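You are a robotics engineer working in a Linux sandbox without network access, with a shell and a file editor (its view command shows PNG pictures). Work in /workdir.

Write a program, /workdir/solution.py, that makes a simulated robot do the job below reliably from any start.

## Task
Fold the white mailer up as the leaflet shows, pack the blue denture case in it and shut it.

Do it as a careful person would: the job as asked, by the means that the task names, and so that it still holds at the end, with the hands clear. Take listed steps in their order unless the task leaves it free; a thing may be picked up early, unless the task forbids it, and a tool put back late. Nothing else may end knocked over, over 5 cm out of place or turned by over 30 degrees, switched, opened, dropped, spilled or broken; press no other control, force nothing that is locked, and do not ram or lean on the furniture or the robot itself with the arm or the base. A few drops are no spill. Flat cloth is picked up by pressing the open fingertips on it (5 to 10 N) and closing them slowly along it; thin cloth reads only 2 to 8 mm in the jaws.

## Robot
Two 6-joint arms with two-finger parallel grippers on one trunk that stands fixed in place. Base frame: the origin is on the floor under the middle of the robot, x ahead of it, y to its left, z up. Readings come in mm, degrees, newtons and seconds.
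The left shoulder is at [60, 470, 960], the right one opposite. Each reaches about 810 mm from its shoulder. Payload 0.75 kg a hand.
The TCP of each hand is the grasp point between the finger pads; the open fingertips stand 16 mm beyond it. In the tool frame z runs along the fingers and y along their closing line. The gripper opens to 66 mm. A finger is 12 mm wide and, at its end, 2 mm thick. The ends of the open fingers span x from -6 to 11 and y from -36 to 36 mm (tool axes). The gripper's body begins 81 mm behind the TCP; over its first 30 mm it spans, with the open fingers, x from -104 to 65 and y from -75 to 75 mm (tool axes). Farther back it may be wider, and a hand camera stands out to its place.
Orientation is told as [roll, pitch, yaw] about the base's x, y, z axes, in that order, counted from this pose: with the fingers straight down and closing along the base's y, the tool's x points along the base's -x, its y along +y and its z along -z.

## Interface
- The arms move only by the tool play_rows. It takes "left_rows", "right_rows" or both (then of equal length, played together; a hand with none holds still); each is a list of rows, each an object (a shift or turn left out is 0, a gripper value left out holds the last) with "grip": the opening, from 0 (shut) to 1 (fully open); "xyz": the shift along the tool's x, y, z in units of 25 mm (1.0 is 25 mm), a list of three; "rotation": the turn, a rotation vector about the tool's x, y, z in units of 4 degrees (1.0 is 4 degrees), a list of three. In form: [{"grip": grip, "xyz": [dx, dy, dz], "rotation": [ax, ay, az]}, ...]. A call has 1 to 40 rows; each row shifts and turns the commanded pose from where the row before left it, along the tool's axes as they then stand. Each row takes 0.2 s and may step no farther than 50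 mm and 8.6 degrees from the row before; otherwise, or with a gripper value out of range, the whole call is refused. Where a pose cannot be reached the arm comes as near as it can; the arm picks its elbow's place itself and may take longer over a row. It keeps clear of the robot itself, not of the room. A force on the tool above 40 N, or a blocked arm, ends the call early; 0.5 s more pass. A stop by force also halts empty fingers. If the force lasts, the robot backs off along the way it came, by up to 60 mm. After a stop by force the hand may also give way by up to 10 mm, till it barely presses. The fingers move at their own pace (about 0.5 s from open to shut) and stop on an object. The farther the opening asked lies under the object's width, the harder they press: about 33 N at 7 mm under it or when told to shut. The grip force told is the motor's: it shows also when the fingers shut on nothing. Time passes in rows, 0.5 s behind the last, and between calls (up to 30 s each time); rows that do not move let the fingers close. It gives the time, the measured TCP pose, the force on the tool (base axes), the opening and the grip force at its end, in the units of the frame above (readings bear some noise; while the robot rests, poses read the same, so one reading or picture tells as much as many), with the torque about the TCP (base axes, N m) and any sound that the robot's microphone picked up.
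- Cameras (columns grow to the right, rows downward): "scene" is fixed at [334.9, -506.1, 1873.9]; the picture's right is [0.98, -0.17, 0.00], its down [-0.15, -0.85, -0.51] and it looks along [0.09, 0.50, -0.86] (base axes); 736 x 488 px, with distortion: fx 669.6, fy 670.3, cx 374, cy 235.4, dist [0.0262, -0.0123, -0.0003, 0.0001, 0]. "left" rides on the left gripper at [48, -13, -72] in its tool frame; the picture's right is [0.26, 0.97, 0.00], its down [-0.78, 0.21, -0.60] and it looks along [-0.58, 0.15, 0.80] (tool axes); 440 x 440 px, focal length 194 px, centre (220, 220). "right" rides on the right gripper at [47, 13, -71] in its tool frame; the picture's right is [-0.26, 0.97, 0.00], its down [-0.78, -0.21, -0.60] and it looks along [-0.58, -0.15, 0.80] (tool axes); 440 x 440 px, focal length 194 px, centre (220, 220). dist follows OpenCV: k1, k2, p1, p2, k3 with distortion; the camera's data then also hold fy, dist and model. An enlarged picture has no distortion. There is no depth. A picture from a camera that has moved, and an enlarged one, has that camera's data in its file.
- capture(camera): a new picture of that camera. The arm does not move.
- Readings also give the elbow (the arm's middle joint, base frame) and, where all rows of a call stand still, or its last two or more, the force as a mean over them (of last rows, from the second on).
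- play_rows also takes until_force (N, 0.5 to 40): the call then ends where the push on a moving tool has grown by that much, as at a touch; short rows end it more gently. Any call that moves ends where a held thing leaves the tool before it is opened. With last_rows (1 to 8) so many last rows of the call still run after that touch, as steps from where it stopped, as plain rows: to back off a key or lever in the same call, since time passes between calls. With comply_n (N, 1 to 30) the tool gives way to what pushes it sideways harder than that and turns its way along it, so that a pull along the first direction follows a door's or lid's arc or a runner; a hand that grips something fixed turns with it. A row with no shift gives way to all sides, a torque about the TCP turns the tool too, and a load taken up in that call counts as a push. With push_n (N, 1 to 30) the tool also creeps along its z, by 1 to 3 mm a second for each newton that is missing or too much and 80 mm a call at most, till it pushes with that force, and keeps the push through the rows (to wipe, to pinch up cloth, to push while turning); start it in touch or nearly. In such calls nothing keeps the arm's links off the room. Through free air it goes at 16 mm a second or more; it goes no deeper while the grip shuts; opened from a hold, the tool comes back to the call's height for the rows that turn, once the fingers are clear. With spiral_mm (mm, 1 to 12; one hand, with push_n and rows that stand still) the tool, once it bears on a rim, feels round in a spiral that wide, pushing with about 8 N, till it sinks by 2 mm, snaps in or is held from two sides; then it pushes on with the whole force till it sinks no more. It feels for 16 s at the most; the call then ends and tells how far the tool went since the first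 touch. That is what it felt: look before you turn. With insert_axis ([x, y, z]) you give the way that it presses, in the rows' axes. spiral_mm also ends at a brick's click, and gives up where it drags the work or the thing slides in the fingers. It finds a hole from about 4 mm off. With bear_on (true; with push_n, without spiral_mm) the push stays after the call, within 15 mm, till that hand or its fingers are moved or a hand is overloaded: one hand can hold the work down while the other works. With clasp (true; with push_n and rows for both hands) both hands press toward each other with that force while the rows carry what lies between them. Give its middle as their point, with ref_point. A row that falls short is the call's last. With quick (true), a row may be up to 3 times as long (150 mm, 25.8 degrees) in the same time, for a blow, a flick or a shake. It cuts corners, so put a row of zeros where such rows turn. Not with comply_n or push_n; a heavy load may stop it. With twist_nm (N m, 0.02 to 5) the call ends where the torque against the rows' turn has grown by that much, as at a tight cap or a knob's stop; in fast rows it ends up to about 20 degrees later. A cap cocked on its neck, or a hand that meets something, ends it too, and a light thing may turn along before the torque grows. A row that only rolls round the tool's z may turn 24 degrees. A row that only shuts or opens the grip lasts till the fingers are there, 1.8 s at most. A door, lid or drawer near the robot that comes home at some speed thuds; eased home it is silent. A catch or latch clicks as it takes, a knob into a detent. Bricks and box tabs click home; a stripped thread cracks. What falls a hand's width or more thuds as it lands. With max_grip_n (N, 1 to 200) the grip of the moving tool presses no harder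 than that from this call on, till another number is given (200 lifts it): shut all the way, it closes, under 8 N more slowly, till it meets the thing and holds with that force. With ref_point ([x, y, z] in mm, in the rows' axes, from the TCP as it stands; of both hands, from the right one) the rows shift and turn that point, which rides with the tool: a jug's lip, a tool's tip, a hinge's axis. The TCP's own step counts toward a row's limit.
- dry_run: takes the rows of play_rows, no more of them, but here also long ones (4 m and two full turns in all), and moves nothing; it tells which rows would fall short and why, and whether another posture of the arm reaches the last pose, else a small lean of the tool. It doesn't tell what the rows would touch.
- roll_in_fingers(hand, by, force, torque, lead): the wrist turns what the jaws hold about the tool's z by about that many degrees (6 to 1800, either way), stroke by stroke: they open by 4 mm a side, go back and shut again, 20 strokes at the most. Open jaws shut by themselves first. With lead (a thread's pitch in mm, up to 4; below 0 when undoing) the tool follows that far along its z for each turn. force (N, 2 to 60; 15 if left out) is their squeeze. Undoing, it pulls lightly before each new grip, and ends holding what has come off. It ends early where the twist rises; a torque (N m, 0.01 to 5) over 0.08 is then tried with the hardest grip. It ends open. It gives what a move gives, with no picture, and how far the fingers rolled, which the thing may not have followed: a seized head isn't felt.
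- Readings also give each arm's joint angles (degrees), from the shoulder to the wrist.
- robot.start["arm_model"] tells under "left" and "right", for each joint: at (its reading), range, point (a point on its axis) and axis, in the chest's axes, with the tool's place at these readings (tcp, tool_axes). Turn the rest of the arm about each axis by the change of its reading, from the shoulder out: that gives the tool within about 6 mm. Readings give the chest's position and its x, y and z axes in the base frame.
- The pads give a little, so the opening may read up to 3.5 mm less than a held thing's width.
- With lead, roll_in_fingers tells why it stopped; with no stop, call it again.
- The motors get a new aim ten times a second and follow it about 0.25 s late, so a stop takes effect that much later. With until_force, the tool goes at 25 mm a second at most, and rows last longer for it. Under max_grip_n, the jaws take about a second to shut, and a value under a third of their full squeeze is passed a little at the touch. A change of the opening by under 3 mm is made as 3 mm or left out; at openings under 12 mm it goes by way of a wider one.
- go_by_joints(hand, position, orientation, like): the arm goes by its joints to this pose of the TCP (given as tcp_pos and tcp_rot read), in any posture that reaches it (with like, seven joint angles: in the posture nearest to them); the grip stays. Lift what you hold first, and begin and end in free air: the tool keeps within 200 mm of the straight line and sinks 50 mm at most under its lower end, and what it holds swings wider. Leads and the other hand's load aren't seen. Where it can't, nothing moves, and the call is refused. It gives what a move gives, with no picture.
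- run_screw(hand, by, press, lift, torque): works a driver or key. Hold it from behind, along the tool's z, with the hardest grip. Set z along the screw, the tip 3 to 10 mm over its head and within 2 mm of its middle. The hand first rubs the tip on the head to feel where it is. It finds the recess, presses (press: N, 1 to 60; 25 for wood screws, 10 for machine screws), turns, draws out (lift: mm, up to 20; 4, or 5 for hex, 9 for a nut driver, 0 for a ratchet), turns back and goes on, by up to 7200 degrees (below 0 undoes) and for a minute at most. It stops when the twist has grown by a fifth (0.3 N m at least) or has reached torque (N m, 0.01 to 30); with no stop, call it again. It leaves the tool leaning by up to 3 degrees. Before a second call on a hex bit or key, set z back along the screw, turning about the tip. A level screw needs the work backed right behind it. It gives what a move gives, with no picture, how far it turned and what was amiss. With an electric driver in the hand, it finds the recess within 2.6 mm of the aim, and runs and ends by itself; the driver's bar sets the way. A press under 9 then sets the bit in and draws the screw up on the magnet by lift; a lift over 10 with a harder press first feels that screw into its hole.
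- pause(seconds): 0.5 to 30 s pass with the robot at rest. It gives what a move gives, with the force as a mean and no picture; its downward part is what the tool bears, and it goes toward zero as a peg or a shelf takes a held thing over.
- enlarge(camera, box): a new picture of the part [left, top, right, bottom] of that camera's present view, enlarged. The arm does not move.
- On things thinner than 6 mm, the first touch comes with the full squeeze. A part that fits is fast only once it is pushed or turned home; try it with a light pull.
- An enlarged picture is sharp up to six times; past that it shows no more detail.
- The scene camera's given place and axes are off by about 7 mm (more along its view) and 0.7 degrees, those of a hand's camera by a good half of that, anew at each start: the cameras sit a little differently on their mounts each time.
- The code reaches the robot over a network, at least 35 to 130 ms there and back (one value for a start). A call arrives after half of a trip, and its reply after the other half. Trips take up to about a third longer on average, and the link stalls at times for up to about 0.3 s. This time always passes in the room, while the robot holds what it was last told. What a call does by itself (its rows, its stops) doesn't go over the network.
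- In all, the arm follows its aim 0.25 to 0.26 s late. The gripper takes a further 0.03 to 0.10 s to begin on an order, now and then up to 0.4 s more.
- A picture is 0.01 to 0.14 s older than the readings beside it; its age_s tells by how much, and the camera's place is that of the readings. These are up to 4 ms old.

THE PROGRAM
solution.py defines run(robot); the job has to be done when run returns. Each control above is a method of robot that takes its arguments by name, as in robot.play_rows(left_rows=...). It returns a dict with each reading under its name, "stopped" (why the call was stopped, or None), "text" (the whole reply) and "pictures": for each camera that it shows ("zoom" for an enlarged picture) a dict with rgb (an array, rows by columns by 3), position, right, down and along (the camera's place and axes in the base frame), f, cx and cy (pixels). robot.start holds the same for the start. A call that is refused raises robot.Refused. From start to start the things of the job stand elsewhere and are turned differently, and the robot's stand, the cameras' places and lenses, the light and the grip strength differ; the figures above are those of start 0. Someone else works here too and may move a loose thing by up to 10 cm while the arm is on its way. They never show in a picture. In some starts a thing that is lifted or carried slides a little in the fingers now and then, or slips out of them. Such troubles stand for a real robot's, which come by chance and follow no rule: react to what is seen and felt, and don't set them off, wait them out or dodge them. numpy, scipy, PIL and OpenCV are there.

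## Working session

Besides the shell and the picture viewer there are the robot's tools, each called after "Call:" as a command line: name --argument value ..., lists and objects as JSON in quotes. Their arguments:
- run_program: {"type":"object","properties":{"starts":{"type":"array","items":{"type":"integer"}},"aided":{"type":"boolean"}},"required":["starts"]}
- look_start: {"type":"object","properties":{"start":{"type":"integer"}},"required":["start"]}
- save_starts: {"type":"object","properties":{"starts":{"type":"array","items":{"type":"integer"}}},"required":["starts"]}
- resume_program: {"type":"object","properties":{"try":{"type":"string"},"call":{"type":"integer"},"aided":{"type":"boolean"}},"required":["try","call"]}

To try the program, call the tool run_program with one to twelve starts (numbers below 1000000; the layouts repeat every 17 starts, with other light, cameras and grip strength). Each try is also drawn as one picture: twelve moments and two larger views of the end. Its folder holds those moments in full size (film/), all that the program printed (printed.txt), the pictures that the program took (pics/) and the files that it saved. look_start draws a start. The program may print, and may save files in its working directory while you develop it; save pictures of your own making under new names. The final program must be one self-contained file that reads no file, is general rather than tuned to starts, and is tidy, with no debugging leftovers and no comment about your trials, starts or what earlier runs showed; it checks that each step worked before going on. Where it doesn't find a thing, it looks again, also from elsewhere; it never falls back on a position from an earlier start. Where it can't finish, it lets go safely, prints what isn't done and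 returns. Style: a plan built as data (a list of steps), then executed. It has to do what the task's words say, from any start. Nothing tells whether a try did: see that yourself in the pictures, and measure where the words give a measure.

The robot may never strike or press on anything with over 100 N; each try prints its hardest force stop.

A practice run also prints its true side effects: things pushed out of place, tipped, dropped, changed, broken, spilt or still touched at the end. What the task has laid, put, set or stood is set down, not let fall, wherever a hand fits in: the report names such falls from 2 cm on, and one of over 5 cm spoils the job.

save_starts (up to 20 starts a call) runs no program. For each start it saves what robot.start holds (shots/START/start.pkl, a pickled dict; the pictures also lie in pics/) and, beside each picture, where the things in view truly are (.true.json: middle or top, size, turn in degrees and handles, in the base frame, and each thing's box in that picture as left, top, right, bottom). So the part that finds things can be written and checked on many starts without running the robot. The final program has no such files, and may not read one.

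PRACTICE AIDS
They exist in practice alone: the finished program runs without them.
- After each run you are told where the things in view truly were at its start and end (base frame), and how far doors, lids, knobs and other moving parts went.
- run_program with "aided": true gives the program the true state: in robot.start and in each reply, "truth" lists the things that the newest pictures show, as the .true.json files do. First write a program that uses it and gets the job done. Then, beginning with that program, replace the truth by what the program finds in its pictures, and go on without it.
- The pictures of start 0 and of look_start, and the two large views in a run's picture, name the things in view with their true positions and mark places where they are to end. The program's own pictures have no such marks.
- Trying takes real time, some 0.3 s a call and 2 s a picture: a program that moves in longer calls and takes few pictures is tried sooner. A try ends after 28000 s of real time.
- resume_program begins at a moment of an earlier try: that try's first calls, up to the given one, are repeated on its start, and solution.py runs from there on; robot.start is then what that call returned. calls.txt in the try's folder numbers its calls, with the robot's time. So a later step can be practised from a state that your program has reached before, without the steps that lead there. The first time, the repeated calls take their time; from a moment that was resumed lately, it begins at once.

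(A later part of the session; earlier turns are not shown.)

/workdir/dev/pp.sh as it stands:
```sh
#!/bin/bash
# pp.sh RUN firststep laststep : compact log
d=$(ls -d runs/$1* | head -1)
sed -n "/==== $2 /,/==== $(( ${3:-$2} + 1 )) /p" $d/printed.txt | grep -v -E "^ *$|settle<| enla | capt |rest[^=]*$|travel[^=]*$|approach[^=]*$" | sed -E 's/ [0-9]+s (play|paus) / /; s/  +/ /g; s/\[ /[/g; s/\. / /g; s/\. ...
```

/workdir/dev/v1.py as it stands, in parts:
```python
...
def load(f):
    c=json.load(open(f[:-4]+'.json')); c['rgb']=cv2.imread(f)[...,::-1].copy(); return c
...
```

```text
truly, at the end (base frame, mm): white mailer middle [310.0, 348.0, 1003.0], turned 69.0 degrees; blue denture case middle [294.0, 352.0, 1012.0], turned -112.0 degrees; white mailer front wall middle [340.0, 339.0, 1052.0], turned to 89.7 degrees (shut 90.0, open 0.0); white mailer right front ear middle [349.0, 415.0, 1037.0], turned to 89.4 degrees (shut 90.0, open 0.0); white mailer left front ear middle [295.0, 275.0, 1043.0], turned to 89.4 degrees (shut 90.0, open 0.0); white mailer right inner wall middle [323.0, 421.0, 1023.0], turned to 84.5 degrees (shut 90.0, open 0.0); white mailer right wall top middle [313.0, 430.0, 1046.0], turned to 94.7 degrees (shut 90.0, open 0.0); white mailer left inner wall middle [272.0, 288.0, 1029.0], turned to 84.5 degrees (shut 90.0, open 0.0); white mailer left wall top middle [259.0, 290.0, 1052.0], turned to 94.7 degrees (shut 90.0, open 0.0); white mailer right outer wall middle [326.0, 427.0, 1023.0], turned to 89.5 degrees (shut 90.0, open 0.0); white mailer left outer wall middle [269.0, 281.0, 1030.0], turned to 89.5 degrees (shut 90.0, open 0.0); white mailer back wall middle [255.0, 369.0, 1001.0], turned to 89.6 degrees (shut 90.0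, open 0.0); white mailer right back ear middle [301.0, 432.0, 1007.0], turned to 89.4 degrees (shut 90.0, open 0.0); white mailer lid middle [214.0, 388.0, 1062.0], turned to -9.5 degrees (shut 90.0, open 0.0); white mailer left lid wing middle [184.0, 308.0, 1067.0], turned to 4.3 degrees (shut 90.0, open 0.0); white mailer right lid wing middle [245.0, 468.0, 1059.0], turned to -0.4 degrees (shut 90.0, open 0.0)
truly, parts that move: white mailer right front ear turns from 90 (shut) to 0 (open) degrees: -0 at the start, -0.5 to 153.7 on the way, 89.4 at the end; white mailer front wall turns from 90 (shut) to 0 (open) degrees: 0 at the start, 0 to 134.4 on the way, 89.7 at the end; white mailer left lid wing turns from 90 (shut) to 0 (open) degrees: 0 at the start, 0 to 14.1 on the way, 4.3 at the end; white mailer tuck flap turns from 90 (shut) to 0 (open) degrees: -0 at the start, -0.2 to 117.6 on the way, 65 at the end; white mailer right outer wall turns from 90 (shut) to 0 (open) degrees: -0 at the start, -0 to 90.5 on the way, 89.5 at the end; white mailer right wall top turns from 90 (shut) to 0 (open) degrees: -0 at the start, -0.2 to 98.2 on the way, 94.7 at the end; white mailer lid turns from 90 (shut) to 0 (open) degrees: -0 at the start, -22.9 to 13.5 on the way, -9.5 at the end; white mailer right inner wall turns from 90 (shut) to 0 (open) degrees: -0 at the start, -0 to 109.1 on the way, 84.5 at the end
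                                                                                                                                                                                                                                                                                                                                                                                                                                                                                                                                                                                                                                                                                                                                                                                                                                                                                                                                                                                                                                                                                                                                                                                                                                                                                                                                                                                                                                                                                                                                                                                                                                                                                                                                                                                                                                                                                                                                                                                                                                                                                                                                                                                                                                                                                                                                                                         
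0@0 1@2 2@57 3@60 4@75(4,4) 5@112 6@146 7@174 8@207 9@228 10@240 11@289 12@342 13@400 14@448 15@487(15,9,15,15) 16@565(9,16) FAILED turn the case along the box: the mailer is not to be seen | calls 620 t 1130 cpu 89 |

start 7: the program ran to its end; ended at 1104 s after 608 calls; force stops 1, the hardest at 43 N; side effects: lab box on the floor; pk denture on the floor; picture: runs/061_start7/film.png
truly, at the start (base frame, mm): white mailer middle [419.0, 47.0, 741.0], turned -56.0 degrees; blue denture case middle [651.0, -92.0, 754.0], turned -106.0 degrees; white mailer inside top [423.0, 49.0, 743.0], turned -56.0 degrees; white mailer left inner wall middle [327.0, 182.0, 741.0], turned to -0.0 degrees (shut 90.0, open 0.0); white mailer left wall top middle [343.0, 158.0, 741.0], turned to -0.0 degrees (shut 90.0, open 0.0); white mailer left outer wall middle [360.0, 134.0, 741.0], turned to -0.0 degrees (shut 90.0, open 0.0); white mailer left back ear middle [428.0, 170.0, 741.0], turned to 0.0 degrees (shut 90.0, open 0.0); white mailer left front ear middle [301.0, 84.0, 741.0], turned to -0.0 degrees (shut 90.0, open 0.0); white mailer left lid wing middle [499.0, 205.0, 741.0], turned to 0.0 degrees (shut 90.0, open 0.0); white mailer back wall middle [484.0, 91.0, 741.0], turned to -0.0 degrees (shut 90.0, open 0.0); white mailer right front ear middle [411.0, -77.0, 741.0], turned to -0.0 degrees (shut 90.0, open 0.0); white mailer lid middle [547.0, 134.0, 741.0], turned to -0.0 degrees (shut 90.0, open 0.0); white mailer front wall middle [355.0, 3.0, 741.0], turned to 0.0 degrees (shut 90.0, open 0.0); white mailer right outer wall middle [478.0, -40.0, 741.0], turned to -0.0 degrees (shut 90.0, open 0.0); white mailer right wall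 top middle [495.0, -65.0, 741.0], turned to -0.0 degrees (shut 90.0, open 0.0); white mailer right inner wall middle [511.0, -89.0, 741.0], turned to -0.0 degrees (shut 90.0, open 0.0)
truly, at the end (base frame, mm): white mailer middle [252.0, 772.0, 1.0], turned -104.0 degrees; blue denture case middle [213.0, 437.0, 14.0], turned 6.0 degrees
truly, parts that move: white mailer left inner wall turns from 90 (shut) to 0 (open) degrees: -0 at the start, -0 to 110.5 on the way, 85.9 at the end; white mailer left wall top turns from 90 (shut) to 0 (open) degrees: -0 at the start, -0 to 94.7 on the way, 93.3 at the end; white mailer left outer wall turns from 90 (shut) to 0 (open) degrees: -0 at the start, -0 to 90.6 on the way, 89.5 at the end; white mailer left back ear turns from 90 (shut) to 0 (open) degrees: 0 at the start, -7 to 149.3 on the way, 89.4 at the end; white mailer left front ear turns from 90 (shut) to 0 (open) degrees: -0 at the start, -9.1 to 155.7 on the way, 89.4 at the end; white mailer left lid wing turns from 90 (shut) to 0 (open) degrees: 0 at the start, 0 to 15 on the way, 3.6 at the end; white mailer back wall turns from 90 (shut) to 0 (open) degrees: -0 at the start, -0 to 139.6 on the way, 89.5 at the end; white mailer right front ear turns from 90 (shut) to 0 (open) degrees: -0 at the start, -9.1 to 154.2 on the way, 89.4 at the end
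                                                                                                                                                                                                                                                                                                                                                                                                                                                                                                                                                                                                                                                                                                                                                                                                                                                                                                                                                                                                                                                                                                                                                                                                                                                                                                                                                                                                                                                                                                                                                                                                                                                                                                                                                                                                                                                                                                                                                                                                                                                                                                                                                                                                                                                                         
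0@0 1@2 2@56 3@59() 4@60(4,4) 5@97 6@131 7@157 8@188 9@211 10@223 11@276 12@328 13@384 14@434 15@473(15,15) 16@511(16,9,16,16,9,16) FAILED turn the case along the box: the mailer is not to be seen | calls 608 t 1104 cpu 82 | 566:stopped in row 1 (left hand): the force on the too 598:heard: thud, thud, thud, thud

start 9: the program ran to its end; ended at 1325 s after 761 calls; force stops 0; side effects: none; picture: runs/061_start9/film.png
truly, at the start (base frame, mm): white mailer middle [399.0, 25.0, 741.0], turned -34.0 degrees; blue denture case middle [655.0, -99.0, 754.0], turned 109.0 degrees; white mailer inside top [402.0, 28.0, 743.0], turned -34.0 degrees; white mailer left back ear middle [362.0, 143.0, 741.0], turned to 0.0 degrees (shut 90.0, open 0.0); white mailer left wall top middle [288.0, 101.0, 741.0], turned to -0.0 degrees (shut 90.0, open 0.0); white mailer left outer wall middle [313.0, 84.0, 741.0], turned to -0.0 degrees (shut 90.0, open 0.0); white mailer left inner wall middle [264.0, 118.0, 741.0], turned to -0.0 degrees (shut 90.0, open 0.0); white mailer left lid wing middle [416.0, 202.0, 741.0], turned to 0.0 degrees (shut 90.0, open 0.0); white mailer back wall middle [444.0, 90.0, 741.0], turned to -0.0 degrees (shut 90.0, open 0.0); white mailer left front ear middle [276.0, 17.0, 741.0], turned to -0.0 degrees (shut 90.0, open 0.0); white mailer lid middle [487.0, 152.0, 741.0], turned to -0.0 degrees (shut 90.0, open 0.0); white mailer front wall middle [355.0, -39.0, 741.0], turned to 0.0 degrees (shut 90.0, open 0.0); white mailer tuck flap middle [528.0, 212.0, 741.0], turned to -0.0 degrees (shut 90.0, open 0.0); white mailer right back ear middle [523.0, 33.0, 741.0], turned to 0.0 degrees (shut 90.0, open 0.0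); white mailer right lid wing middle [558.0, 104.0, 741.0], turned to 0.0 degrees (shut 90.0, open 0.0); white mailer right outer wall middle [486.0, -34.0, 741.0], turned to -0.0 degrees (shut 90.0, open 0.0)
truly, at the end (base frame, mm): white mailer middle [387.0, 52.0, 741.0], turned -80.0 degrees; blue denture case middle [392.0, 53.0, 757.0], turned 179.0 degrees; white mailer left wall top middle [373.0, 126.0, 794.0], turned to 94.0 degrees (shut 90.0, open 0.0); white mailer left outer wall middle [373.0, 129.0, 768.0], turned to 89.5 degrees (shut 90.0, open 0.0); white mailer left lid wing middle [376.0, 118.0, 773.0], turned to 91.7 degrees (shut 90.0, open 0.0); white mailer left front ear middle [344.0, 121.0, 767.0], turned to 89.4 degrees (shut 90.0, open 0.0); white mailer left inner wall middle [374.0, 122.0, 768.0], turned to 85.2 degrees (shut 90.0, open 0.0); white mailer lid middle [387.0, 52.0, 792.0], turned to 91.3 degrees (shut 90.0, open 0.0); white mailer tuck flap middle [339.0, 43.0, 767.0], turned to 88.2 degrees (shut 90.0, open 0.0); white mailer front wall middle [336.0, 43.0, 768.0], turned to 89.2 degrees (shut 90.0, open 0.0); white mailer back wall middle [437.0, 61.0, 768.0], turned to 91.2 degrees (shut 90.0, open 0.0); leaflet middle [687.0, 320.0, 873.0], turned -55.0 degrees
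truly, parts that move: white mailer left back ear turns from 90 (shut) to 0 (open) degrees: 0 at the start, -7 to 149.6 on the way, 89.4 at the end; white mailer left wall top turns from 90 (shut) to 0 (open) degrees: -0 at the start, -0 to 95.2 on the way, 94 at the end; white mailer left outer wall turns from 90 (shut) to 0 (open) degrees: -0 at the start, -0 to 90.6 on the way, 89.5 at the end; white mailer left inner wall turns from 90 (shut) to 0 (open) degrees: -0 at the start, -0 to 111 on the way, 85.2 at the end; white mailer left lid wing turns from 90 (shut) to 0 (open) degrees: 0 at the start, 0 to 154.5 on the way, 91.7 at the end; white mailer back wall turns from 90 (shut) to 0 (open) degrees: -0 at the start, -0 to 139.6 on the way, 91.2 at the end; white mailer left front ear turns from 90 (shut) to 0 (open) degrees: -0 at the start, -4.4 to 156.7 on the way, 89.4 at the end; white mailer lid turns from 90 (shut) to 0 (open) degrees: -0 at the start, -21.6 to 91.3 on the way, 91.3 at the end
                                                                                                                                                                                                                                                                                                                                                                                                                                                                                                                                                                                                                                                                                                                                                                                                                                                                                                                                                                                                                                                                                                                                                                                                                                                                                                                                                                                                                               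                                                                                                                                                                                                                                                                                                                                                                                                                                                                                                                                                                                                                                                                                                                                                                                                                                                                                                                                                                              
0@0 1@2 2@80 3@83() 4@84 5@102 6@136 7@161 8@193 9@214 10@227 11@278 12@328 13@383 14@432 15@473(15,15) 16@512(16,9,16,16) 17@589 18@635(16,16,18) 19@724 | calls 761 t 1325 cpu 81 |
```

```bash
cd /workdir; dev/pp.sh 061_start6 15 16 | grep -v -E "lean<|carry_to" | cut -c1-180 | tail -42; echo ======; dev/pp.sh 061_start7 16 16 | grep -v -E "lean<|carry_to" | cut -c1-180
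```

```text
[537] press<slide_case r:e[2.6 -2.7 -1.4] F[2 -4 10] w38 
[538] follow<slide_case r:e[-0.1 -4.9 -1.5] F[-1 6 5] w38 C=(530,-76,754,155,0)
[539] follow<slide_case r:e[-0.2 -5.3 -1.9] F[-1 3 5] w38 
[540] withdraw<unpress r:e[-2.1 1.1 2.8] F[-2 6 -1] w38 C=(530,-75,754,155,0)
 track err [-0.3 -0.9] -0.3 {} q0.46 0.6
 -- act 15 pack the case
[547] pack_case r:e[-1.2 1.4 3.3] F[-1 1 1] w66 
[550] pack_case r:e[0.6 -2.3 -0.4] F[1 -4 2] w66 
[551] pack_case r:e[1.3 -2.4 -3 ] F[2 -4 0] w55 
[552] pack_case r:e[3 -3.2 -4.4] F[1 0 -1] w55 C=(529,-76,824,154,0)
[553] travel<pack_case r:e[1.1 86.6 100.4] F[-5 5 -1] w55 back=90 M=(381,62,742,-93,0) C=(412,-51,927,-35,52)
[554] travel<pack_case r:e[-1.8 1.8 1.4] F[-1 0 1] w55 C=(334,-59,831,99,1)
 track err [-0.2 -0.4] -0.1 {} q0.43 1.5
[556] pack_case r:e[-0.4 2.2 2.1] F[6 -2 -0] w55 C=(384,62,790,87,1)
[559] set_case_down<pack_case r:e[0.9 -3.6 -0.5] F[8 -4 1] w55 C=(384,61,758,86,1)
[560] set_case_down<pack_case r:e[-1.6 -2.5 0.2] F[1 0 0] w66 C=(384,61,757,86,0)
[561] withdraw<pack_case r:e[-0.7 -2.6 1.1] F[-6 2 -2] w66 
 track err [-0.2 -0.4] -0.1 {} q0.45 0.5
==== 16 turn the case along the box at call 565
 -- act 9 set the mailer between the hands
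 track err [-0.2 -0.5] -0.1 {} q0.38 1.6
 track err [-0.4 -0.3] -0.1 {} q0.37 1.9
[575] withdraw<ungrip r:e[-1.2 2.2 1.4] F[-4 4 -0] w24 
 track err [-0.2 -1 ] -0.2 {} q0.46 0.6
 -- act 16 turn the case along the box
 track err [-0.3 -1 ] -0.1 {} q0.46 0.5
[580] approach<turn_case l:e[3 -3.2 2.8] F[-6 -4 7] M=(405,62,741,-82,0) C=(407,61,757,97,0)
[585] turn_case l:e[-4.1 1.7 -0.6] F[-4 -5 11] M=(421,68,741,-89,0) C=(425,67,757,90,0)
[590] turn_case l:e[3.7 5.1 15.4] F[-6 -0 26] rfe=89 M=(426,61,741,-89,0) C=(429,60,757,90,0)
[591] turn_case l:e[3.9 5.2 15.2] F[-6 -0 26] lfe=89 C=(429,59,757,90,0)
turn the case along the box: the case is not in the fingers
[592] attempt<let_go l:e[0.4 -0.6 0.4] F[2 1 0] M=(425,60,741,-89,0)
[593] withdraw<attempt l:e[-5.5 -9.7 -14.1] F[-1 0 -4] w1 front=90 M=(397,67,838,-89,2) C=(401,66,853,90,2)
[594] rest<attempt M=(311,347,1005,69,30) C=(295,351,1013,-112,30)
[595] rest<attempt M=(310,347,1004,69,30) C=(294,351,1013,-112,30)
turn the case along the box: the mailer is not to be seen
turn the case along the box: the mailer is not to be seen
[604] rest<attempt M=(310,348,1003,69,30) C=(294,352,1012,-112,30)
turn the case along the box: the mailer is not to be seen
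turn the case along the box: the mailer is not to be seen
turn the case along the box: the mailer is not to be seen
0@0 1@2 2@57 3@60 4@75(4,4) 5@112 6@146 7@174 8@207 9@228 10@240 11@289 12@342 13@400 14@448 15@487(15,9,15,15) 16@565(9,16) FAILED turn the case along the box: the mailer is not t
======
==== 16 turn the case along the box at call 511
 -- act 16 turn the case along the box
 track err [0.8 0 ] 0.2 {} q0.44 0.5
[516] turn_case l:e[0.9 -0.8 0.8] F[-5 -2 1] w66 
[518] turn_case l:e[-0.6 -0.7 0.7] F[-0 0 1] w66 
[519] turn_case l:e[-1 -0.4 -0.4] F[-1 -2 4] w56 C=(402,65,757,-76,0)
[520] follow<turn_case l:e[-1.9 -0.7 -2.2] F[-5 -2 0] w56 C=(404,61,757,-53,0)
[521] follow<turn_case l:e[-3.1 -1.7 -1.6] F[-6 -2 1] w56 M=(397,60,741,-76,0) C=(404,56,759,-23,2)
[522] follow<turn_case l:e[-2.4 -2.8 -1.7] F[-6 -3 1] w56 M=(404,46,741,-69,0) C=(403,55,760,8,7)
[523] follow<turn_case l:e[-3.2 -1.3 -2.1] F[-6 -2 0] w56 M=(409,45,741,-65,0) C=(404,56,760,15,7)
[524] follow<turn_case l:e[-2.7 -1.6 -2.2] F[-5 -3 1] w56 C=(404,55,760,16,7)
[525] turn_case l:e[-2 -0.9 0.3] F[-7 -1 6] w56 M=(409,44,741,-65,0) C=(405,55,760,16,7)
[526] turn_case l:e[-1.9 0.2 -0.9] F[-5 -1 4] w63 lid=-11 front=89 M=(408,43,741,-64,0) C=(405,55,757,16,0)
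[527] turn_case l:e[1.4 -3.3 -2.2] F[7 2 -2] lid=-10
[528] withdraw<turn_case l:e[1.1 -1.9 -1.1] F[7 1 -2] 
 track err [0.3 0.1] 0.1 {} q0.45 1.9
 -- act 9 set the mailer between the hands
 track err [0.3 0 ] -0.1 {} q0.39 1.9
 track err [0.6 -0.3] -0.2 {} q0.40 1.8
[543] withdraw<ungrip r:e[1 5 4.5] F[-4 4 -2] w24 
 track err [0.2 0.3] 0.4 {} q0.45 0.5
 -- act 16 turn the case along the box
 track err [0.2 0.4] 0.4 {} q0.45 0.4
[553] follow<centre_case l:e[6.3 -14.1 0.6] F[2 4 8] w30 C=(377,60,757,-1,0)
[554] follow<centre_case l:e[6 -12 0.2] F[3 1 9] w30 
[555] follow<centre_case l:e[4.9 -8.8 0.4] F[2 -0 6] w29 C=(377,61,757,-1,0)
[556] follow<centre_case l:e[4.3 -8.5 0 ] F[3 -2 9] w30 M=(393,56,741,-80,0)
[557] withdraw<leave_case l:e[4.6 0.4 0.6] F[4 1 -2] w30 C=(377,62,757,-1,0)
 track err [1.2 0.1] 0.4 {} q0.45 0.5
 -- act 16 turn the case along the box
 track err [1.2 0 ] 0.4 {} q0.44 0.5
[564] approach<turn_case l:e[8.1 -5.5 15.8] F[-7 -7 16] lfe=90 rfe=90 lid=-9 front=91 M=(412,49,741,-79,0) C=(396,55,757,0,0)
turn the case along the box: an arm was stopped on its way
[567] attempt<let_go l:e[-13.2 11.2 -16 ] F[0 -0 1] w22 back=90 M=(436,53,741,-84,0) C=(417,60,757,-3,0)
[568] withdraw<attempt l:e[-17.2 10.5 -17.6] F[1 0 -2] w22 
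 track err [1.2 0.8] -0.1 {} q0.43 3.2
 -- act 9 set the mailer between the hands
 track err [1.1 0.6] -0.3 {} q0.38 1.9
 track err [0.6 -0.1] -0.2 {} q0.40 1.7
[585] withdraw<ungrip r:e[0.1 1.6 -2.2] F[-1 1 -1] w24 
 track err [1.1 1.4] 0.0 {} q0.43 0.5
 -- act 16 turn the case along the box
 track err [1.1 0.1] -0.1 {} q0.44 0.5
[590] approach<turn_case l:e[5.3 2.3 14.2] F[-6 -3 1] lid=-10 M=(400,50,741,-79,0) C=(386,59,757,0,0)
[592] turn_case l:e[0 -0.1 -0.7] F[-2 -1 1] w66 M=(411,48,742,-74,0) C=(396,55,757,4,0)
[593] turn_case l:e[1.5 0.1 11.9] F[-9 -6 15] w66 M=(411,48,741,-74,0) C=(397,55,757,4,0)
[594] turn_case l:e[3.4 3.1 8.7] F[-0 -1 8] M=(418,48,741,-74,0) C=(429,43,757,-20,0)
turn the case along the box: the case is not in the fingers
[595] attempt<let_go l:e[1.8 2.3 2.8] F[6 4 -2] w22 C=(422,44,757,-15,0)
[596] withdraw<attempt l:e[-4.9 -2.9 -2.3] F[0 1 -3] w22 tuck=59 M=(470,42,831,-68,23) C=(468,37,847,-10,23)
[597] rest<attempt li=86 lt=93 tuck=56 M=(323,470,957,-13,25) C=(292,460,960,57,25)
[598] rest<attempt M=(252,772,1,-104,0) C=(255,408,38,27,124) >> ['heard: thud, thud, thud, thud']
turn the case along the box: the mailer is not to be seen
turn the case along the box: the mailer is not to be seen
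0@0 1@2 2@56 3@59() 4@60(4,4) 5@97 6@131 7@157 8@188 9@211 10@223 11@276 12@328 13@384 14@434 15@473(15,15) 16@511(16,9,16,16,9,16) FAILED turn the case along the box: the mailer i
```

```bash
cd /workdir; for s in 0 2 4 9; do echo "=== $s"; dev/pp.sh 061_start$s 16 16 | grep -v -E "lean<|carry_to|track" | cut -c1-150 | head -34; done
```

```text
=== 0
==== 16 turn the case along the box at call 569
[573] locate_case<is_packed 
[579] locate_case<is_packed 
 -- act 16 turn the case along the box
[588] turn_case l:e[1.9 2.1 2.7] F[-1 -0 1] w66 
[591] turn_case l:e[-2.7 -0.2 -1.1] F[-0 0 2] w66 
[592] turn_case l:e[-2 1.2 -1.3] F[2 -1 3] w55 front=90 M=(395,59,741,-75,0) C=(397,64,757,-74,0)
[593] follow<turn_case l:e[-2.3 -0.6 -1.5] F[-5 -1 1] w55 M=(395,59,742,-75,0) C=(399,59,759,-51,0)
[594] follow<turn_case l:e[-2.8 -1 -2 ] F[-7 -3 0] w55 C=(402,54,759,-19,2)
[595] follow<turn_case l:e[-0.6 -1.3 -1.5] F[-6 -2 1] w55 M=(395,57,742,-66,0) C=(403,51,762,13,7)
[596] follow<turn_case l:e[-0.4 -0.3 -0.9] F[-8 -3 1] w55 M=(398,57,742,-64,0) C=(404,52,762,21,7)
[597] follow<turn_case l:e[-0.4 -0.3 -0.9] F[-7 -3 1] w55 C=(405,52,762,21,7)
[598] turn_case l:e[-0.7 0.2 -0.7] F[4 2 5] w55 front=89 lid=-13 M=(398,58,741,-64,0) C=(405,52,760,21,7)
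[599] turn_case l:e[-1 0.8 -0.6] F[3 2 4] w63 lid=-16 M=(395,56,741,-64,0) C=(404,52,757,21,0)
[600] turn_case l:e[-1.1 -2.8 -1.9] F[7 2 -2] lid=-12 M=(394,57,741,-64,0) C=(403,52,757,21,0)
[601] withdraw<turn_case l:e[-1 -1.2 -0.8] F[6 1 -3] 
==== 17 fold the left wing at call 605
=== 2
==== 16 turn the case along the box at call 545
[549] locate_case<is_packed 
[555] locate_case<is_packed 
[558] locate_case<is_packed 
[561] locate_case<is_packed 
[564] locate_case<is_packed 
[567] locate_case<is_packed 
pack the case: the case is not to be seen
[575] locate_case<is_packed 
 -- act 16 turn the case along the box
[584] turn_case l:e[-1.6 -0.4 0.2] F[-4 -2 1] w66 
[586] turn_case l:e[-0.5 0.1 -0.6] F[-1 -1 2] w66 
[587] turn_case l:e[-0.8 1 -1 ] F[-0 -1 1] w55 C=(396,54,757,100,0)
[588] follow<turn_case l:e[-0.5 -1.1 -1.6] F[-5 -3 1] w55 C=(400,50,759,123,0)
[589] follow<turn_case l:e[-0.8 -0.5 -0.2] F[-7 -3 1] w55 C=(405,48,761,155,2)
[590] follow<turn_case l:e[-0.9 -0.6 -0.2] F[-3 -2 1] w55 M=(401,37,741,-73,0) C=(402,48,763,-174,7)
[591] follow<turn_case l:e[-0.8 -0.6 -0.4] F[-7 -3 0] w55 M=(405,33,742,-70,0) C=(402,47,762,-166,7)
[592] follow<turn_case l:e[-1 -1.1 -0.4] F[-8 -3 1] w55 
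[593] turn_case l:e[1 -0.1 0 ] F[4 2 5] w55 lid=-11 M=(406,32,741,-70,0) C=(402,46,760,-166,7)
[594] turn_case l:e[-0.1 -0.2 -0.6] F[-3 -1 2] w63 lid=-12 front=89 M=(404,32,741,-69,0) C=(402,46,757,-166,0)
[595] turn_case l:e[2 -1.3 -0.1] F[8 1 -1] lid=-11
[596] withdraw<turn_case l:e[1.5 0.2 0.8] F[6 2 -2] 
 -- act 9 set the mailer between the hands
[610] withdraw<ungrip r:e[-1.8 -0.9 -0.2] F[-3 4 -2] w24 
 -- act 16 turn the case along the box
[621] follow<centre_case l:e[-0.5 -6.4 -0.5] F[5 5 7] w30 C=(386,64,757,-176,0)
[622] follow<centre_case l:e[0.5 -6 -0.6] F[6 4 6] w30 C=(385,65,757,-176,0)
[623] follow<centre_case l:e[2 -4.9 -0.5] F[5 3 7] w30 
[624] follow<centre_case l:e[1 -5.1 -0.3] F[2 1 5] w30 
[625] withdraw<leave_case l:e[2 0.6 0.6] F[5 1 -3] w30 
[630] locate_case<is_packed 
[636] locate_case<is_packed 
 -- act 16 turn the case along the box
[647] follow<centre_case l:e[1.1 -1.6 -0.5] F[-7 -4 12] w30 li=86 lt=93 M=(397,43,741,-81,0) C=(388,59,757,-176,0)
=== 4
==== 16 turn the case along the box at call 507
 -- act 16 turn the case along the box
[513] turn_case l:e[-0 -1.6 -0.4] F[-5 -2 1] w66 
[516] turn_case l:e[0.3 -0.3 0.3] F[1 0 2] w66 
[517] turn_case l:e[-0.8 0.4 -1.3] F[-0 0 4] w56 C=(409,67,757,-73,0)
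[518] follow<turn_case l:e[-0.9 0.1 -1.7] F[-6 -2 1] w56 C=(413,64,758,-50,0)
[519] follow<turn_case l:e[0.2 0.9 -0.2] F[-0 1 0] w56 M=(408,65,742,-73,0) C=(417,60,761,-19,2)
[520] follow<turn_case l:e[-0.2 -0.8 -1 ] F[-6 -3 2] w56 M=(415,52,741,-64,0) C=(414,59,762,11,7)
[521] follow<turn_case l:e[1.1 0.3 -0.7] F[-6 -2 0] w56 M=(420,50,742,-61,0) C=(415,59,762,19,7)
[522] follow<turn_case l:e[1 0.1 -1.2] F[-7 -3 1] w56 
[523] turn_case l:e[0.4 0.3 -0.4] F[0 0 4] w56 M=(420,49,741,-61,0) C=(415,59,760,19,6)
[524] turn_case l:e[0.4 0.4 -1.9] F[6 2 6] w63 lid=-12 front=89 M=(418,48,741,-60,0) C=(415,59,757,20,0)
[525] turn_case l:e[1.3 -0.5 -1 ] F[7 2 -2] lid=-10 M=(419,48,741,-60,0) C=(416,59,757,20,0)
[526] withdraw<turn_case l:e[0.2 1.4 -0.9] F[7 1 -1] 
==== 17 fold the left wing at call 530
=== 9
==== 16 turn the case along the box at call 512
 -- act 16 turn the case along the box
[517] turn_case l:e[1.4 -0.3 -0.2] F[-4 -1 -0] w66 C=(400,58,757,105,0)
[520] turn_case l:e[-2.2 -1.1 -0.7] F[-0 -0 1] w66 
[521] turn_case l:e[-2.1 -0.2 -0.5] F[1 -0 4] w55 C=(399,60,757,105,0)
[522] follow<turn_case l:e[-2.3 -2.3 -1.2] F[-6 -2 -1] w55 C=(402,56,759,129,0)
[523] follow<turn_case l:e[-3.2 -1.2 -1.2] F[-7 -3 0] w55 M=(398,55,741,-75,0) C=(405,53,759,161,2)
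[524] follow<turn_case l:e[-2.6 -2.3 -1.3] F[-5 -2 0] w55 M=(405,43,741,-67,0) C=(403,53,762,-168,7)
[525] follow<turn_case l:e[-3.3 -2.1 -1.2] F[-8 -4 1] w55 M=(409,41,742,-64,0) C=(403,53,762,-160,7)
[526] follow<turn_case l:e[-3 -1.6 -0.9] F[-7 -4 1] w55 C=(404,53,762,-160,7)
[527] turn_case l:e[-2.1 -0.9 0.3] F[3 2 6] w55 M=(410,40,741,-64,0) C=(404,52,760,-159,7)
[528] turn_case l:e[-1.3 -1 0.1] F[2 1 4] w63 lid=-11 front=89 M=(408,38,741,-63,0) C=(404,52,757,-159,0)
[529] turn_case l:e[0.6 -3.9 0.2] F[8 2 -1] lid=-10
[530] withdraw<turn_case l:e[0.6 -1.9 0 ] F[7 2 -1] 
 -- act 9 set the mailer between the hands
[545] withdraw<ungrip r:e[1.6 0.5 1.8] F[-4 5 -1] w24 
 -- act 16 turn the case along the box
[555] follow<centre_case l:e[8.3 -18.8 1.6] F[4 4 7] w30 M=(389,51,741,-80,0) C=(370,54,757,-179,0)
[556] follow<centre_case l:e[7.8 -14 1.4] F[5 -0 9] w30 C=(371,56,757,-179,0)
[557] follow<centre_case l:e[6.5 -8.6 1.5] F[6 -1 8] w30 C=(373,57,757,-179,0)
[558] follow<centre_case l:e[5 -7 1.5] F[6 -0 9] w30 C=(374,59,757,-179,0)
[559] withdraw<leave_case l:e[3.7 0.2 -0.2] F[5 0 -2] w30 C=(374,61,757,-179,0)
 -- act 16 turn the case along the box
[572] follow<centre_case l:e[-0.1 0.1 1.1] F[-6 -5 13] w30 C=(380,59,757,-179,0)
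[573] follow<centre_case l:e[0.8 -0.1 1.5] F[-8 -4 14] w30 C=(386,55,757,180,0)
[574] follow<centre_case l:e[0.3 -1.6 1 ] F[-7 -4 14] w30 C=(391,52,757,180,0)
[575] follow<centre_case l:e[1.6 -1.1 1.2] F[-8 -5 15] w30 C=(392,51,757,179,0)
[576] withdraw<leave_case l:e[3 -0 0.2] F[5 0 -2] w30 
[581] locate_case<is_packed 
[584] locate_case<is_packed 
[587] locate_case<is_packed 
==== 17 fold the left wing at call 589
```

```bash
cd /workdir; grep -E "^\[(57[6-9]|58[0-9]|59[0-5])\]" runs/061_start6/printed.txt | cut -c1-170; python3 - <<'P'
import pickle
L=pickle.load(open('/workdir/runs/061_start6/log.pkl','rb'))['log']
for e in L:
    if 578<=e['n']<=593 and e['name']=='play_rows':
        print(e['n'],{k:v for k,v in e['kw'].items() if 'rows' not in k},[r.get('grip') for r in e['kw'].get('left_rows',[]) if 'grip' in r][-3:],e['reply']['left_grip_width'],e['reply']['left_grasp_force'])
P
ls runs/061_start6/pics | tail -30 | head -14; grep -E "^\[(76[0-9]|77[0-9]|78[0-6])\]" runs/061_start2/printed.txt | cut -c1-230;  grep -E "^\[(52[2-9]|53[0-2])\]" runs/061_start0/printed.txt | cut -c1-260
```

```text
[576] 1052s play rest<withdraw 
[577] 1052s enla near<track 
[578] 1058s play travel<approach 
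[579] 1058s enla near<track 
[580] 1060s play approach<turn_case l:e[ 3.  -3.2  2.8] F[-6. -4.  7.] w0 M=(405,62,741,-82,0) C=(407,61,757,97,0)
[581] 1061s play settle<approach l:e[ 3.6 -2.2  2.7] F[-5. -3.  8.] w0 M=(406,61,741,-82,0) C=(408,60,757,97,0)
[582] 1062s play settle<approach l:e[ 3.8 -1.   2.5] F[ 3. -3. 10.] w0 rfe=90 front=91 lfe=90 M=(406,61,741,-83,0)
[583] 1062s play settle<approach l:e[ 3.1 -1.2  2.2] F[ 3. -1. 10.] w0 M=(406,61,742,-83,0) C=(408,61,757,97,0)
[584] 1063s play settle<approach l:e[ 2.3 -0.8  2.2] F[ 6. -0. 12.] w0 M=(406,62,742,-83,0)
[585] 1070s play turn_case l:e[-4.1  1.7 -0.6] F[-4. -5. 11.] w0 M=(421,68,741,-89,0) C=(425,67,757,90,0)
[586] 1071s play settle<turn_case l:e[-2.5  5.   0.1] F[-3. -3. 12.] w0 M=(424,66,741,-89,0) C=(428,65,757,89,0)
[587] 1073s play settle<turn_case l:e[-2.4  4.7  0. ] F[-5. -1. 13.] w0 
[588] 1074s play settle<turn_case l:e[-2.5  4.8 -0. ] F[-8. -0. 11.] w0 
[589] 1075s play settle<turn_case l:e[-2.3  4.8  0.3] F[-6.  0. 12.] w0 C=(427,65,757,89,0)
[590] 1077s play turn_case l:e[ 3.7  5.1 15.4] F[-6. -0. 26.] w0 rfe=89 M=(426,61,741,-89,0) C=(429,60,757,90,0)
[591] 1084s play turn_case l:e[ 3.9  5.2 15.2] F[-6. -0. 26.] w0 lfe=89 C=(429,59,757,90,0)
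[592] 1090s play attempt<let_go l:e[ 0.4 -0.6  0.4] F[2. 1. 0.] w0 M=(425,60,741,-89,0)
[593] 1092s play withdraw<attempt l:e[ -5.5  -9.7 -14.1] F[-1.  0. -4.] w1 front=90 M=(397,67,838,-89,2) C=(401,66,853,90,2)
[594] 1097s play rest<attempt M=(311,347,1005,69,30) C=(295,351,1013,-112,30)
[595] 1098s play rest<attempt M=(310,347,1004,69,30) C=(294,351,1013,-112,30)
578 {} [0.0, 0.0, 0.0] 0.0 16.6
580 {} [] 0.0 16.2
581 {} [] 0.0 16.2
582 {} [] 0.0 16.9
583 {} [] 0.0 16.5
584 {} [] 0.0 16.0
585 {} [1.0] 0.0 0.1
586 {} [] 0.2 0.0
587 {} [] 0.2 0.0
588 {} [] 0.2 0.2
589 {} [] 0.2 0.0
590 {} [] 0.2 0.0
591 {'max_grip_n': 15} [0.0] 0.2 0.0
592 {'max_grip_n': 200} [0.33636363636363636] 0.2 0.1
593 {} [] 0.6 0.1
643_zoom.json
643_zoom.png
644_zoom.json
644_zoom.png
645_zoom.json
645_zoom.png
648_zoom.json
648_zoom.png
649_zoom.json
649_zoom.png
650_zoom.json
650_zoom.png
653_zoom.json
653_zoom.png
[760] 1321s play follow<shut_lid l:e[-0.9  0.9  1.2] F[4. 4. 2.] w36 r:e[ 2.8 -2.3 -5.4] F[ 3.  1. 17.] w30 back=91 lid=4 tuck=97 rbe=90 M=(396,43,741,-80,0)
[761] 1322s play follow<shut_lid l:e[-1. -2. -1.] F[-0. -1.  3.] w36 r:e[ 2.8 -2.3 -5.4] F[ 2.  1. 16.] w30 lid=10 tuck=110 rfe=90
[762] 1323s play follow<shut_lid l:e[-0.7  6.3  3.6] F[2. 3. 3.] w36 r:e[ 2.8 -2.3 -5.4] F[ 2.  2. 17.] w30 lid=15 tuck=116
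[763] 1324s play follow<shut_lid l:e[-0.7  5.4  2.2] F[2. 2. 3.] w36 r:e[ 2.7 -2.5 -5.4] F[ 2.  2. 16.] w30 lid=25 tuck=123 C=(396,45,757,-175,0)
[764] 1326s play follow<shut_lid l:e[-0.2  2.5  4.4] F[1. 0. 4.] w36 r:e[ 2.7 -2.5 -5.4] F[ 2.  3. 17.] w30 lid=43 tuck=122 M=(395,43,741,-80,0)
[765] 1327s play follow<shut_lid l:e[-0.6 -1.9  0. ] F[ 0. -1.  5.] w36 r:e[ 2.7 -2.5 -5.4] F[ 2.  1. 17.] w30 lid=61 tuck=116 M=(396,43,741,-80,0)
[766] 1328s play follow<shut_lid l:e[-0.6 -1.8 -1.1] F[-5. -4.  4.] w36 r:e[ 2.7 -2.5 -5.4] F[ 1.  2. 17.] w30 lid=69 tuck=111
[767] 1329s play follow<shut_lid l:e[-0.5 -0.5 -0.3] F[-4. -4.  4.] w36 r:e[ 2.7 -2.7 -5.4] F[ 1.  3. 16.] w30 lid=75 tuck=105 C=(396,45,757,-176,0)
[768] 1330s play follow<shut_lid l:e[-0.1 -0.5 -0.4] F[-1. -1.  2.] w36 r:e[ 3.  -2.5 -5.4] F[ 1. -1.  2.] w30 tuck=104 rbe=89 C=(397,45,757,-176,0) >> ['stopped in row 1 (left hand): the held thing left the tool; the commanded po
[769] 1331s play attempt<let_go l:e[0.1 0.1 0.4] F[ 0. -0.  1.] w36 r:e[ 1.9 10.2  9.5] F[-1.  1. -3.] w52 tuck=103 rfe=89
[770] 1333s play withdraw<attempt l:e[0.2 0.1 0.5] F[-0. -0.  1.] w36 r:e[ 5.5 12.5 22.7] F[ 0.  1. -3.] w52 tuck=101 M=(397,43,741,-80,0)
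[771] 1334s play attempt<let_go l:e[ 2.3  2.  11.9] F[-0.  1. -2.] w58 C=(398,45,757,-176,0)
[772] 1336s play withdraw<attempt l:e[ 1.5 -1.1  9.7] F[-1. -1. -2.] w58 
[773] 1338s play rest<attempt 
[774] 1342s play rest<attempt 
[775] 1342s enla near<track 
[776] 1348s play travel<approach 
[777] 1348s enla near<track 
[778] 1350s play approach<hold_side r:e[-3.5 18.8 32.1] F[ 2. -3.  2.] w30 
[779] 1351s play settle<approach r:e[-2.1  2.8  2.2] F[ 0. -0.  2.] w30 
[780] 1351s play settle<approach r:e[ 0.3 -1.5 -1.3] F[-2.  2. -2.] w30 
[781] 1352s play lean<hold_side r:e[ 1.2 -2.8 -3.3] F[ 2. -3.  9.] w30 
[782] 1354s play lean<hold_side r:e[ 0.4 -2.6 -3.8] F[ 4. -2. 16.] w30 rfe=90
[783] 1354s play lean<hold_side r:e[ 0.5 -2.6 -4. ] F[ 5. -2. 23.] w30 
[784] 1354s enla near<track 
[785] 1361s play travel<approach r:e[ 0.7 -2.4 -4.2] F[ 6. -1. 22.] w30  >> ["left hand out of reach, approached as far as the arm can: row 19 (row 19: the arm would meet the robot's body; short by 29.0 mm and 4.0 degrees)"]
[786] 1362s play attempt<let_go r:e[-2.  -0.5 -0.1] F[ 4. -4.  2.] w52 M=(400,48,741,-79,0) C=(400,48,757,-175,0)
[522] 954s capt hand_view<confirm_case 
[523] 956s play pack_case r:e[-0.4  0.4 -0.9] F[0. 0. 2.] w66 
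[524] 956s play settle<pack_case r:e[ 0.2 -0.3 -1.5] F[-0.  4. -2.] w66 
[525] 957s play settle<pack_case r:e[ 1.2 -0.5 -0.5] F[-3.  9. -2.] w66 
[526] 958s play pack_case r:e[ 1.3 -1.2 -0.7] F[ 3. -8.  2.] w66 
[527] 961s play pack_case r:e[0.3 0.9 0.3] F[ 0. -1.  2.] w55 C=(621,-141,754,-30,0)
[528] 962s play pack_case r:e[1.4 0.1 1.4] F[ 0. -1. -2.] w39 C=(614,-144,754,-37,0) >> ['stopped in row 3 (right hand): the held thing left the tool; the commanded pose is now the measured one']
[529] 963s play put_case_back<attempt r:e[-0.1  3.4 20.3] F[-0.  1. -3.] w23 
[530] 964s play travel<put_case_back r:e[ 0.4  3.  17.3] F[-0. -1. -2.] w0 
[531] 966s play put_case_back<attempt r:e[-0.7  6.6 18. ] F[0. 0. 1.] w0 
[532] 966s play settle<set_case_down r:e[-0.9  1.3  1.1] F[-1.  0.  1.] w0 
```

```bash
cd /workdir; cat > dev/moved.py <<'P'
import sys,re,glob
for d in sorted(sum((glob.glob('/workdir/runs/'+a+'*') for a in sys.argv[1:]),[])):
    last={}; out=[]
    for l in open(d+'/printed.txt'):
        m=re.match(r'\[(\d+)\] (\d+)s (\w+) (\S*)',l)
        if not m: continue
        for k in 'MC':
            g=re.search(r' '+k+r'=\(([-\d,]+)\)',l)
            if g:
                v=[int(x) for x in g.group(1).split(',')]
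                if k in last and (m.group(3) in('capt','enla','go_b') or re.match('travel|rest|calib|locate|approach|settle|dev_cal',m.group(4))) and 'pack_case' not in m.group(4) and (abs(v[0]-last[k][0])+abs(v[1]-last[k][1])>5): out.append(f'{m.group(1)}@{m.group(2)}s {m.group(4)} {k}{last[k][:4]}->{v[:4]}'.replace(', ',','))
                last[k]=v
    print(d.split('/')[-1],*out,sep=' | ')
P
python3 dev/moved.py 060 061; dev/pp.sh 061_start0 15 15 | grep -v track | cut -c1-150 | head -40
```

```text
060_start12
060_start14
060_start3
060_start8
061_start0 | 374@708s travel<get_under_side M[398,52,771,-79]->[393,51,770,-79] | 557@1015s settle<set_case_down C[398,61,799,-75]->[392,60,784,-75]
061_start1
061_start2
061_start4
061_start5
061_start6 | 580@1060s approach<turn_case M[396,62,742,-80]->[405,62,741,-82] | 580@1060s approach<turn_case C[398,62,757,99]->[407,61,757,97] | 594@1097s rest<attempt M[397,67,838,-89]->[311,347,1005,69] | 594@1097s rest<attempt C[401,66,853,90]->[295,351,1013,-112]
061_start7 | 564@1035s approach<turn_case M[393,56,741,-80]->[412,49,741,-79] | 564@1035s approach<turn_case C[377,62,757,-1]->[396,55,757,0] | 566@1037s settle<approach M[413,49,741,-79]->[419,48,741,-79] | 566@1037s settle<approach C[396,55,757,0]->[401,54,757,0] | 590@1076s approach<turn_case M[396,52,741,-81]->[400,50,741,-79] | 597@1090s rest<attempt M[470,42,831,-68]->[323,470,957,-13] | 597@1090s rest<attempt C[468,37,847,-10]->[292,460,960,57] | 598@1091s rest<attempt M[323,470,957,-13]->[252,772,1,-104] | 598@1091s rest<attempt C[292,460,960,57]->[255,408,38,27] | 599@1091s near<track C[255,408,38,27]->[230,421,24,8] | 600@1091s track<look C[230,421,24,8]->[213,437,14,6]
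061_start9
==== 15 pack the case at call 505
 -- act 15 pack the case
[513] press<slide_case r:e[-0.2 -3.6 -1.8] F[1 -0 9] w38 
[514] follow<slide_case r:e[-0.1 -5.4 -1.3] F[-3 6 6] w38 C=(620,-141,754,-31,0)
[515] follow<slide_case r:e[0.3 -5.6 -1.2] F[1 -4 6] w38 
[516] withdraw<unpress r:e[-0.8 2.8 1.9] F[-1 6 -1] w38 
 -- act 15 pack the case
[523] pack_case r:e[-0.4 0.4 -0.9] F[0 0 2] w66 
[526] pack_case r:e[1.3 -1.2 -0.7] F[3 -8 2] w66 
[527] pack_case r:e[0.3 0.9 0.3] F[0 -1 2] w55 C=(621,-141,754,-30,0)
[528] pack_case r:e[1.4 0.1 1.4] F[0 -1 -2] w39 C=(614,-144,754,-37,0) >> ['stopped in row 3 (right hand): the held thing left the tool; the commanded
pack the case: an arm was stopped on its way
[529] put_case_back<attempt r:e[-0.1 3.4 20.3] F[-0 1 -3] w23 
[531] put_case_back<attempt r:e[-0.7 6.6 18 ] F[0 0 1] 
[535] set_case_down<put_case_back r:e[-2.4 8.2 16.7] F[1 -3 9] C=(620,-140,754,-37,0)
[536] set_case_down<put_case_back r:e[-2.3 9.1 17.2] F[-0 2 2] w66 C=(596,-125,754,-36,0)
[537] attempt<let_go r:e[-0.7 2.2 4.2] F[-2 7 -3] w66 C=(595,-125,754,-36,0)
[538] withdraw<attempt r:e[-2.5 -2.8 0.8] F[-1 2 -2] w66 
 -- act 15 pack the case
[546] pack_case r:e[-5.6 6.9 17.9] F[-0 1 0] w66 
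[550] pack_case r:e[-1.5 -0.9 1.7] F[1 -4 1] w66 
[551] pack_case r:e[-1.9 0.3 1.1] F[2 -3 2] w55 C=(594,-124,754,-36,0)
[552] pack_case r:e[-0.7 -3.3 -3.7] F[1 0 -2] w55 C=(591,-126,821,-36,1)
[553] travel<pack_case r:e[31.4 119.7 72.9] F[-4 5 -3] w55 C=(464,-68,901,133,52)
[554] travel<pack_case r:e[-2.1 6.7 9.9] F[-1 0 1] w55 C=(345,-66,837,-75,2)
[556] pack_case r:e[-1 5.9 13.8] F[5 -4 1] w55 C=(398,61,799,-75,2)
[559] set_case_down<pack_case r:e[-0.7 0.9 2.1] F[6 -5 2] w55 M=(395,59,741,-75,0) C=(398,61,757,-75,0)
[560] set_case_down<pack_case r:e[-1.7 3.2 3 ] F[2 -2 0] w66 M=(395,59,742,-75,0)
[561] withdraw<pack_case r:e[-2.2 -0.2 1.1] F[-5 5 -2] w66 
[567] locate_case<is_packed 
==== 16 turn the case along the box at call 569
```

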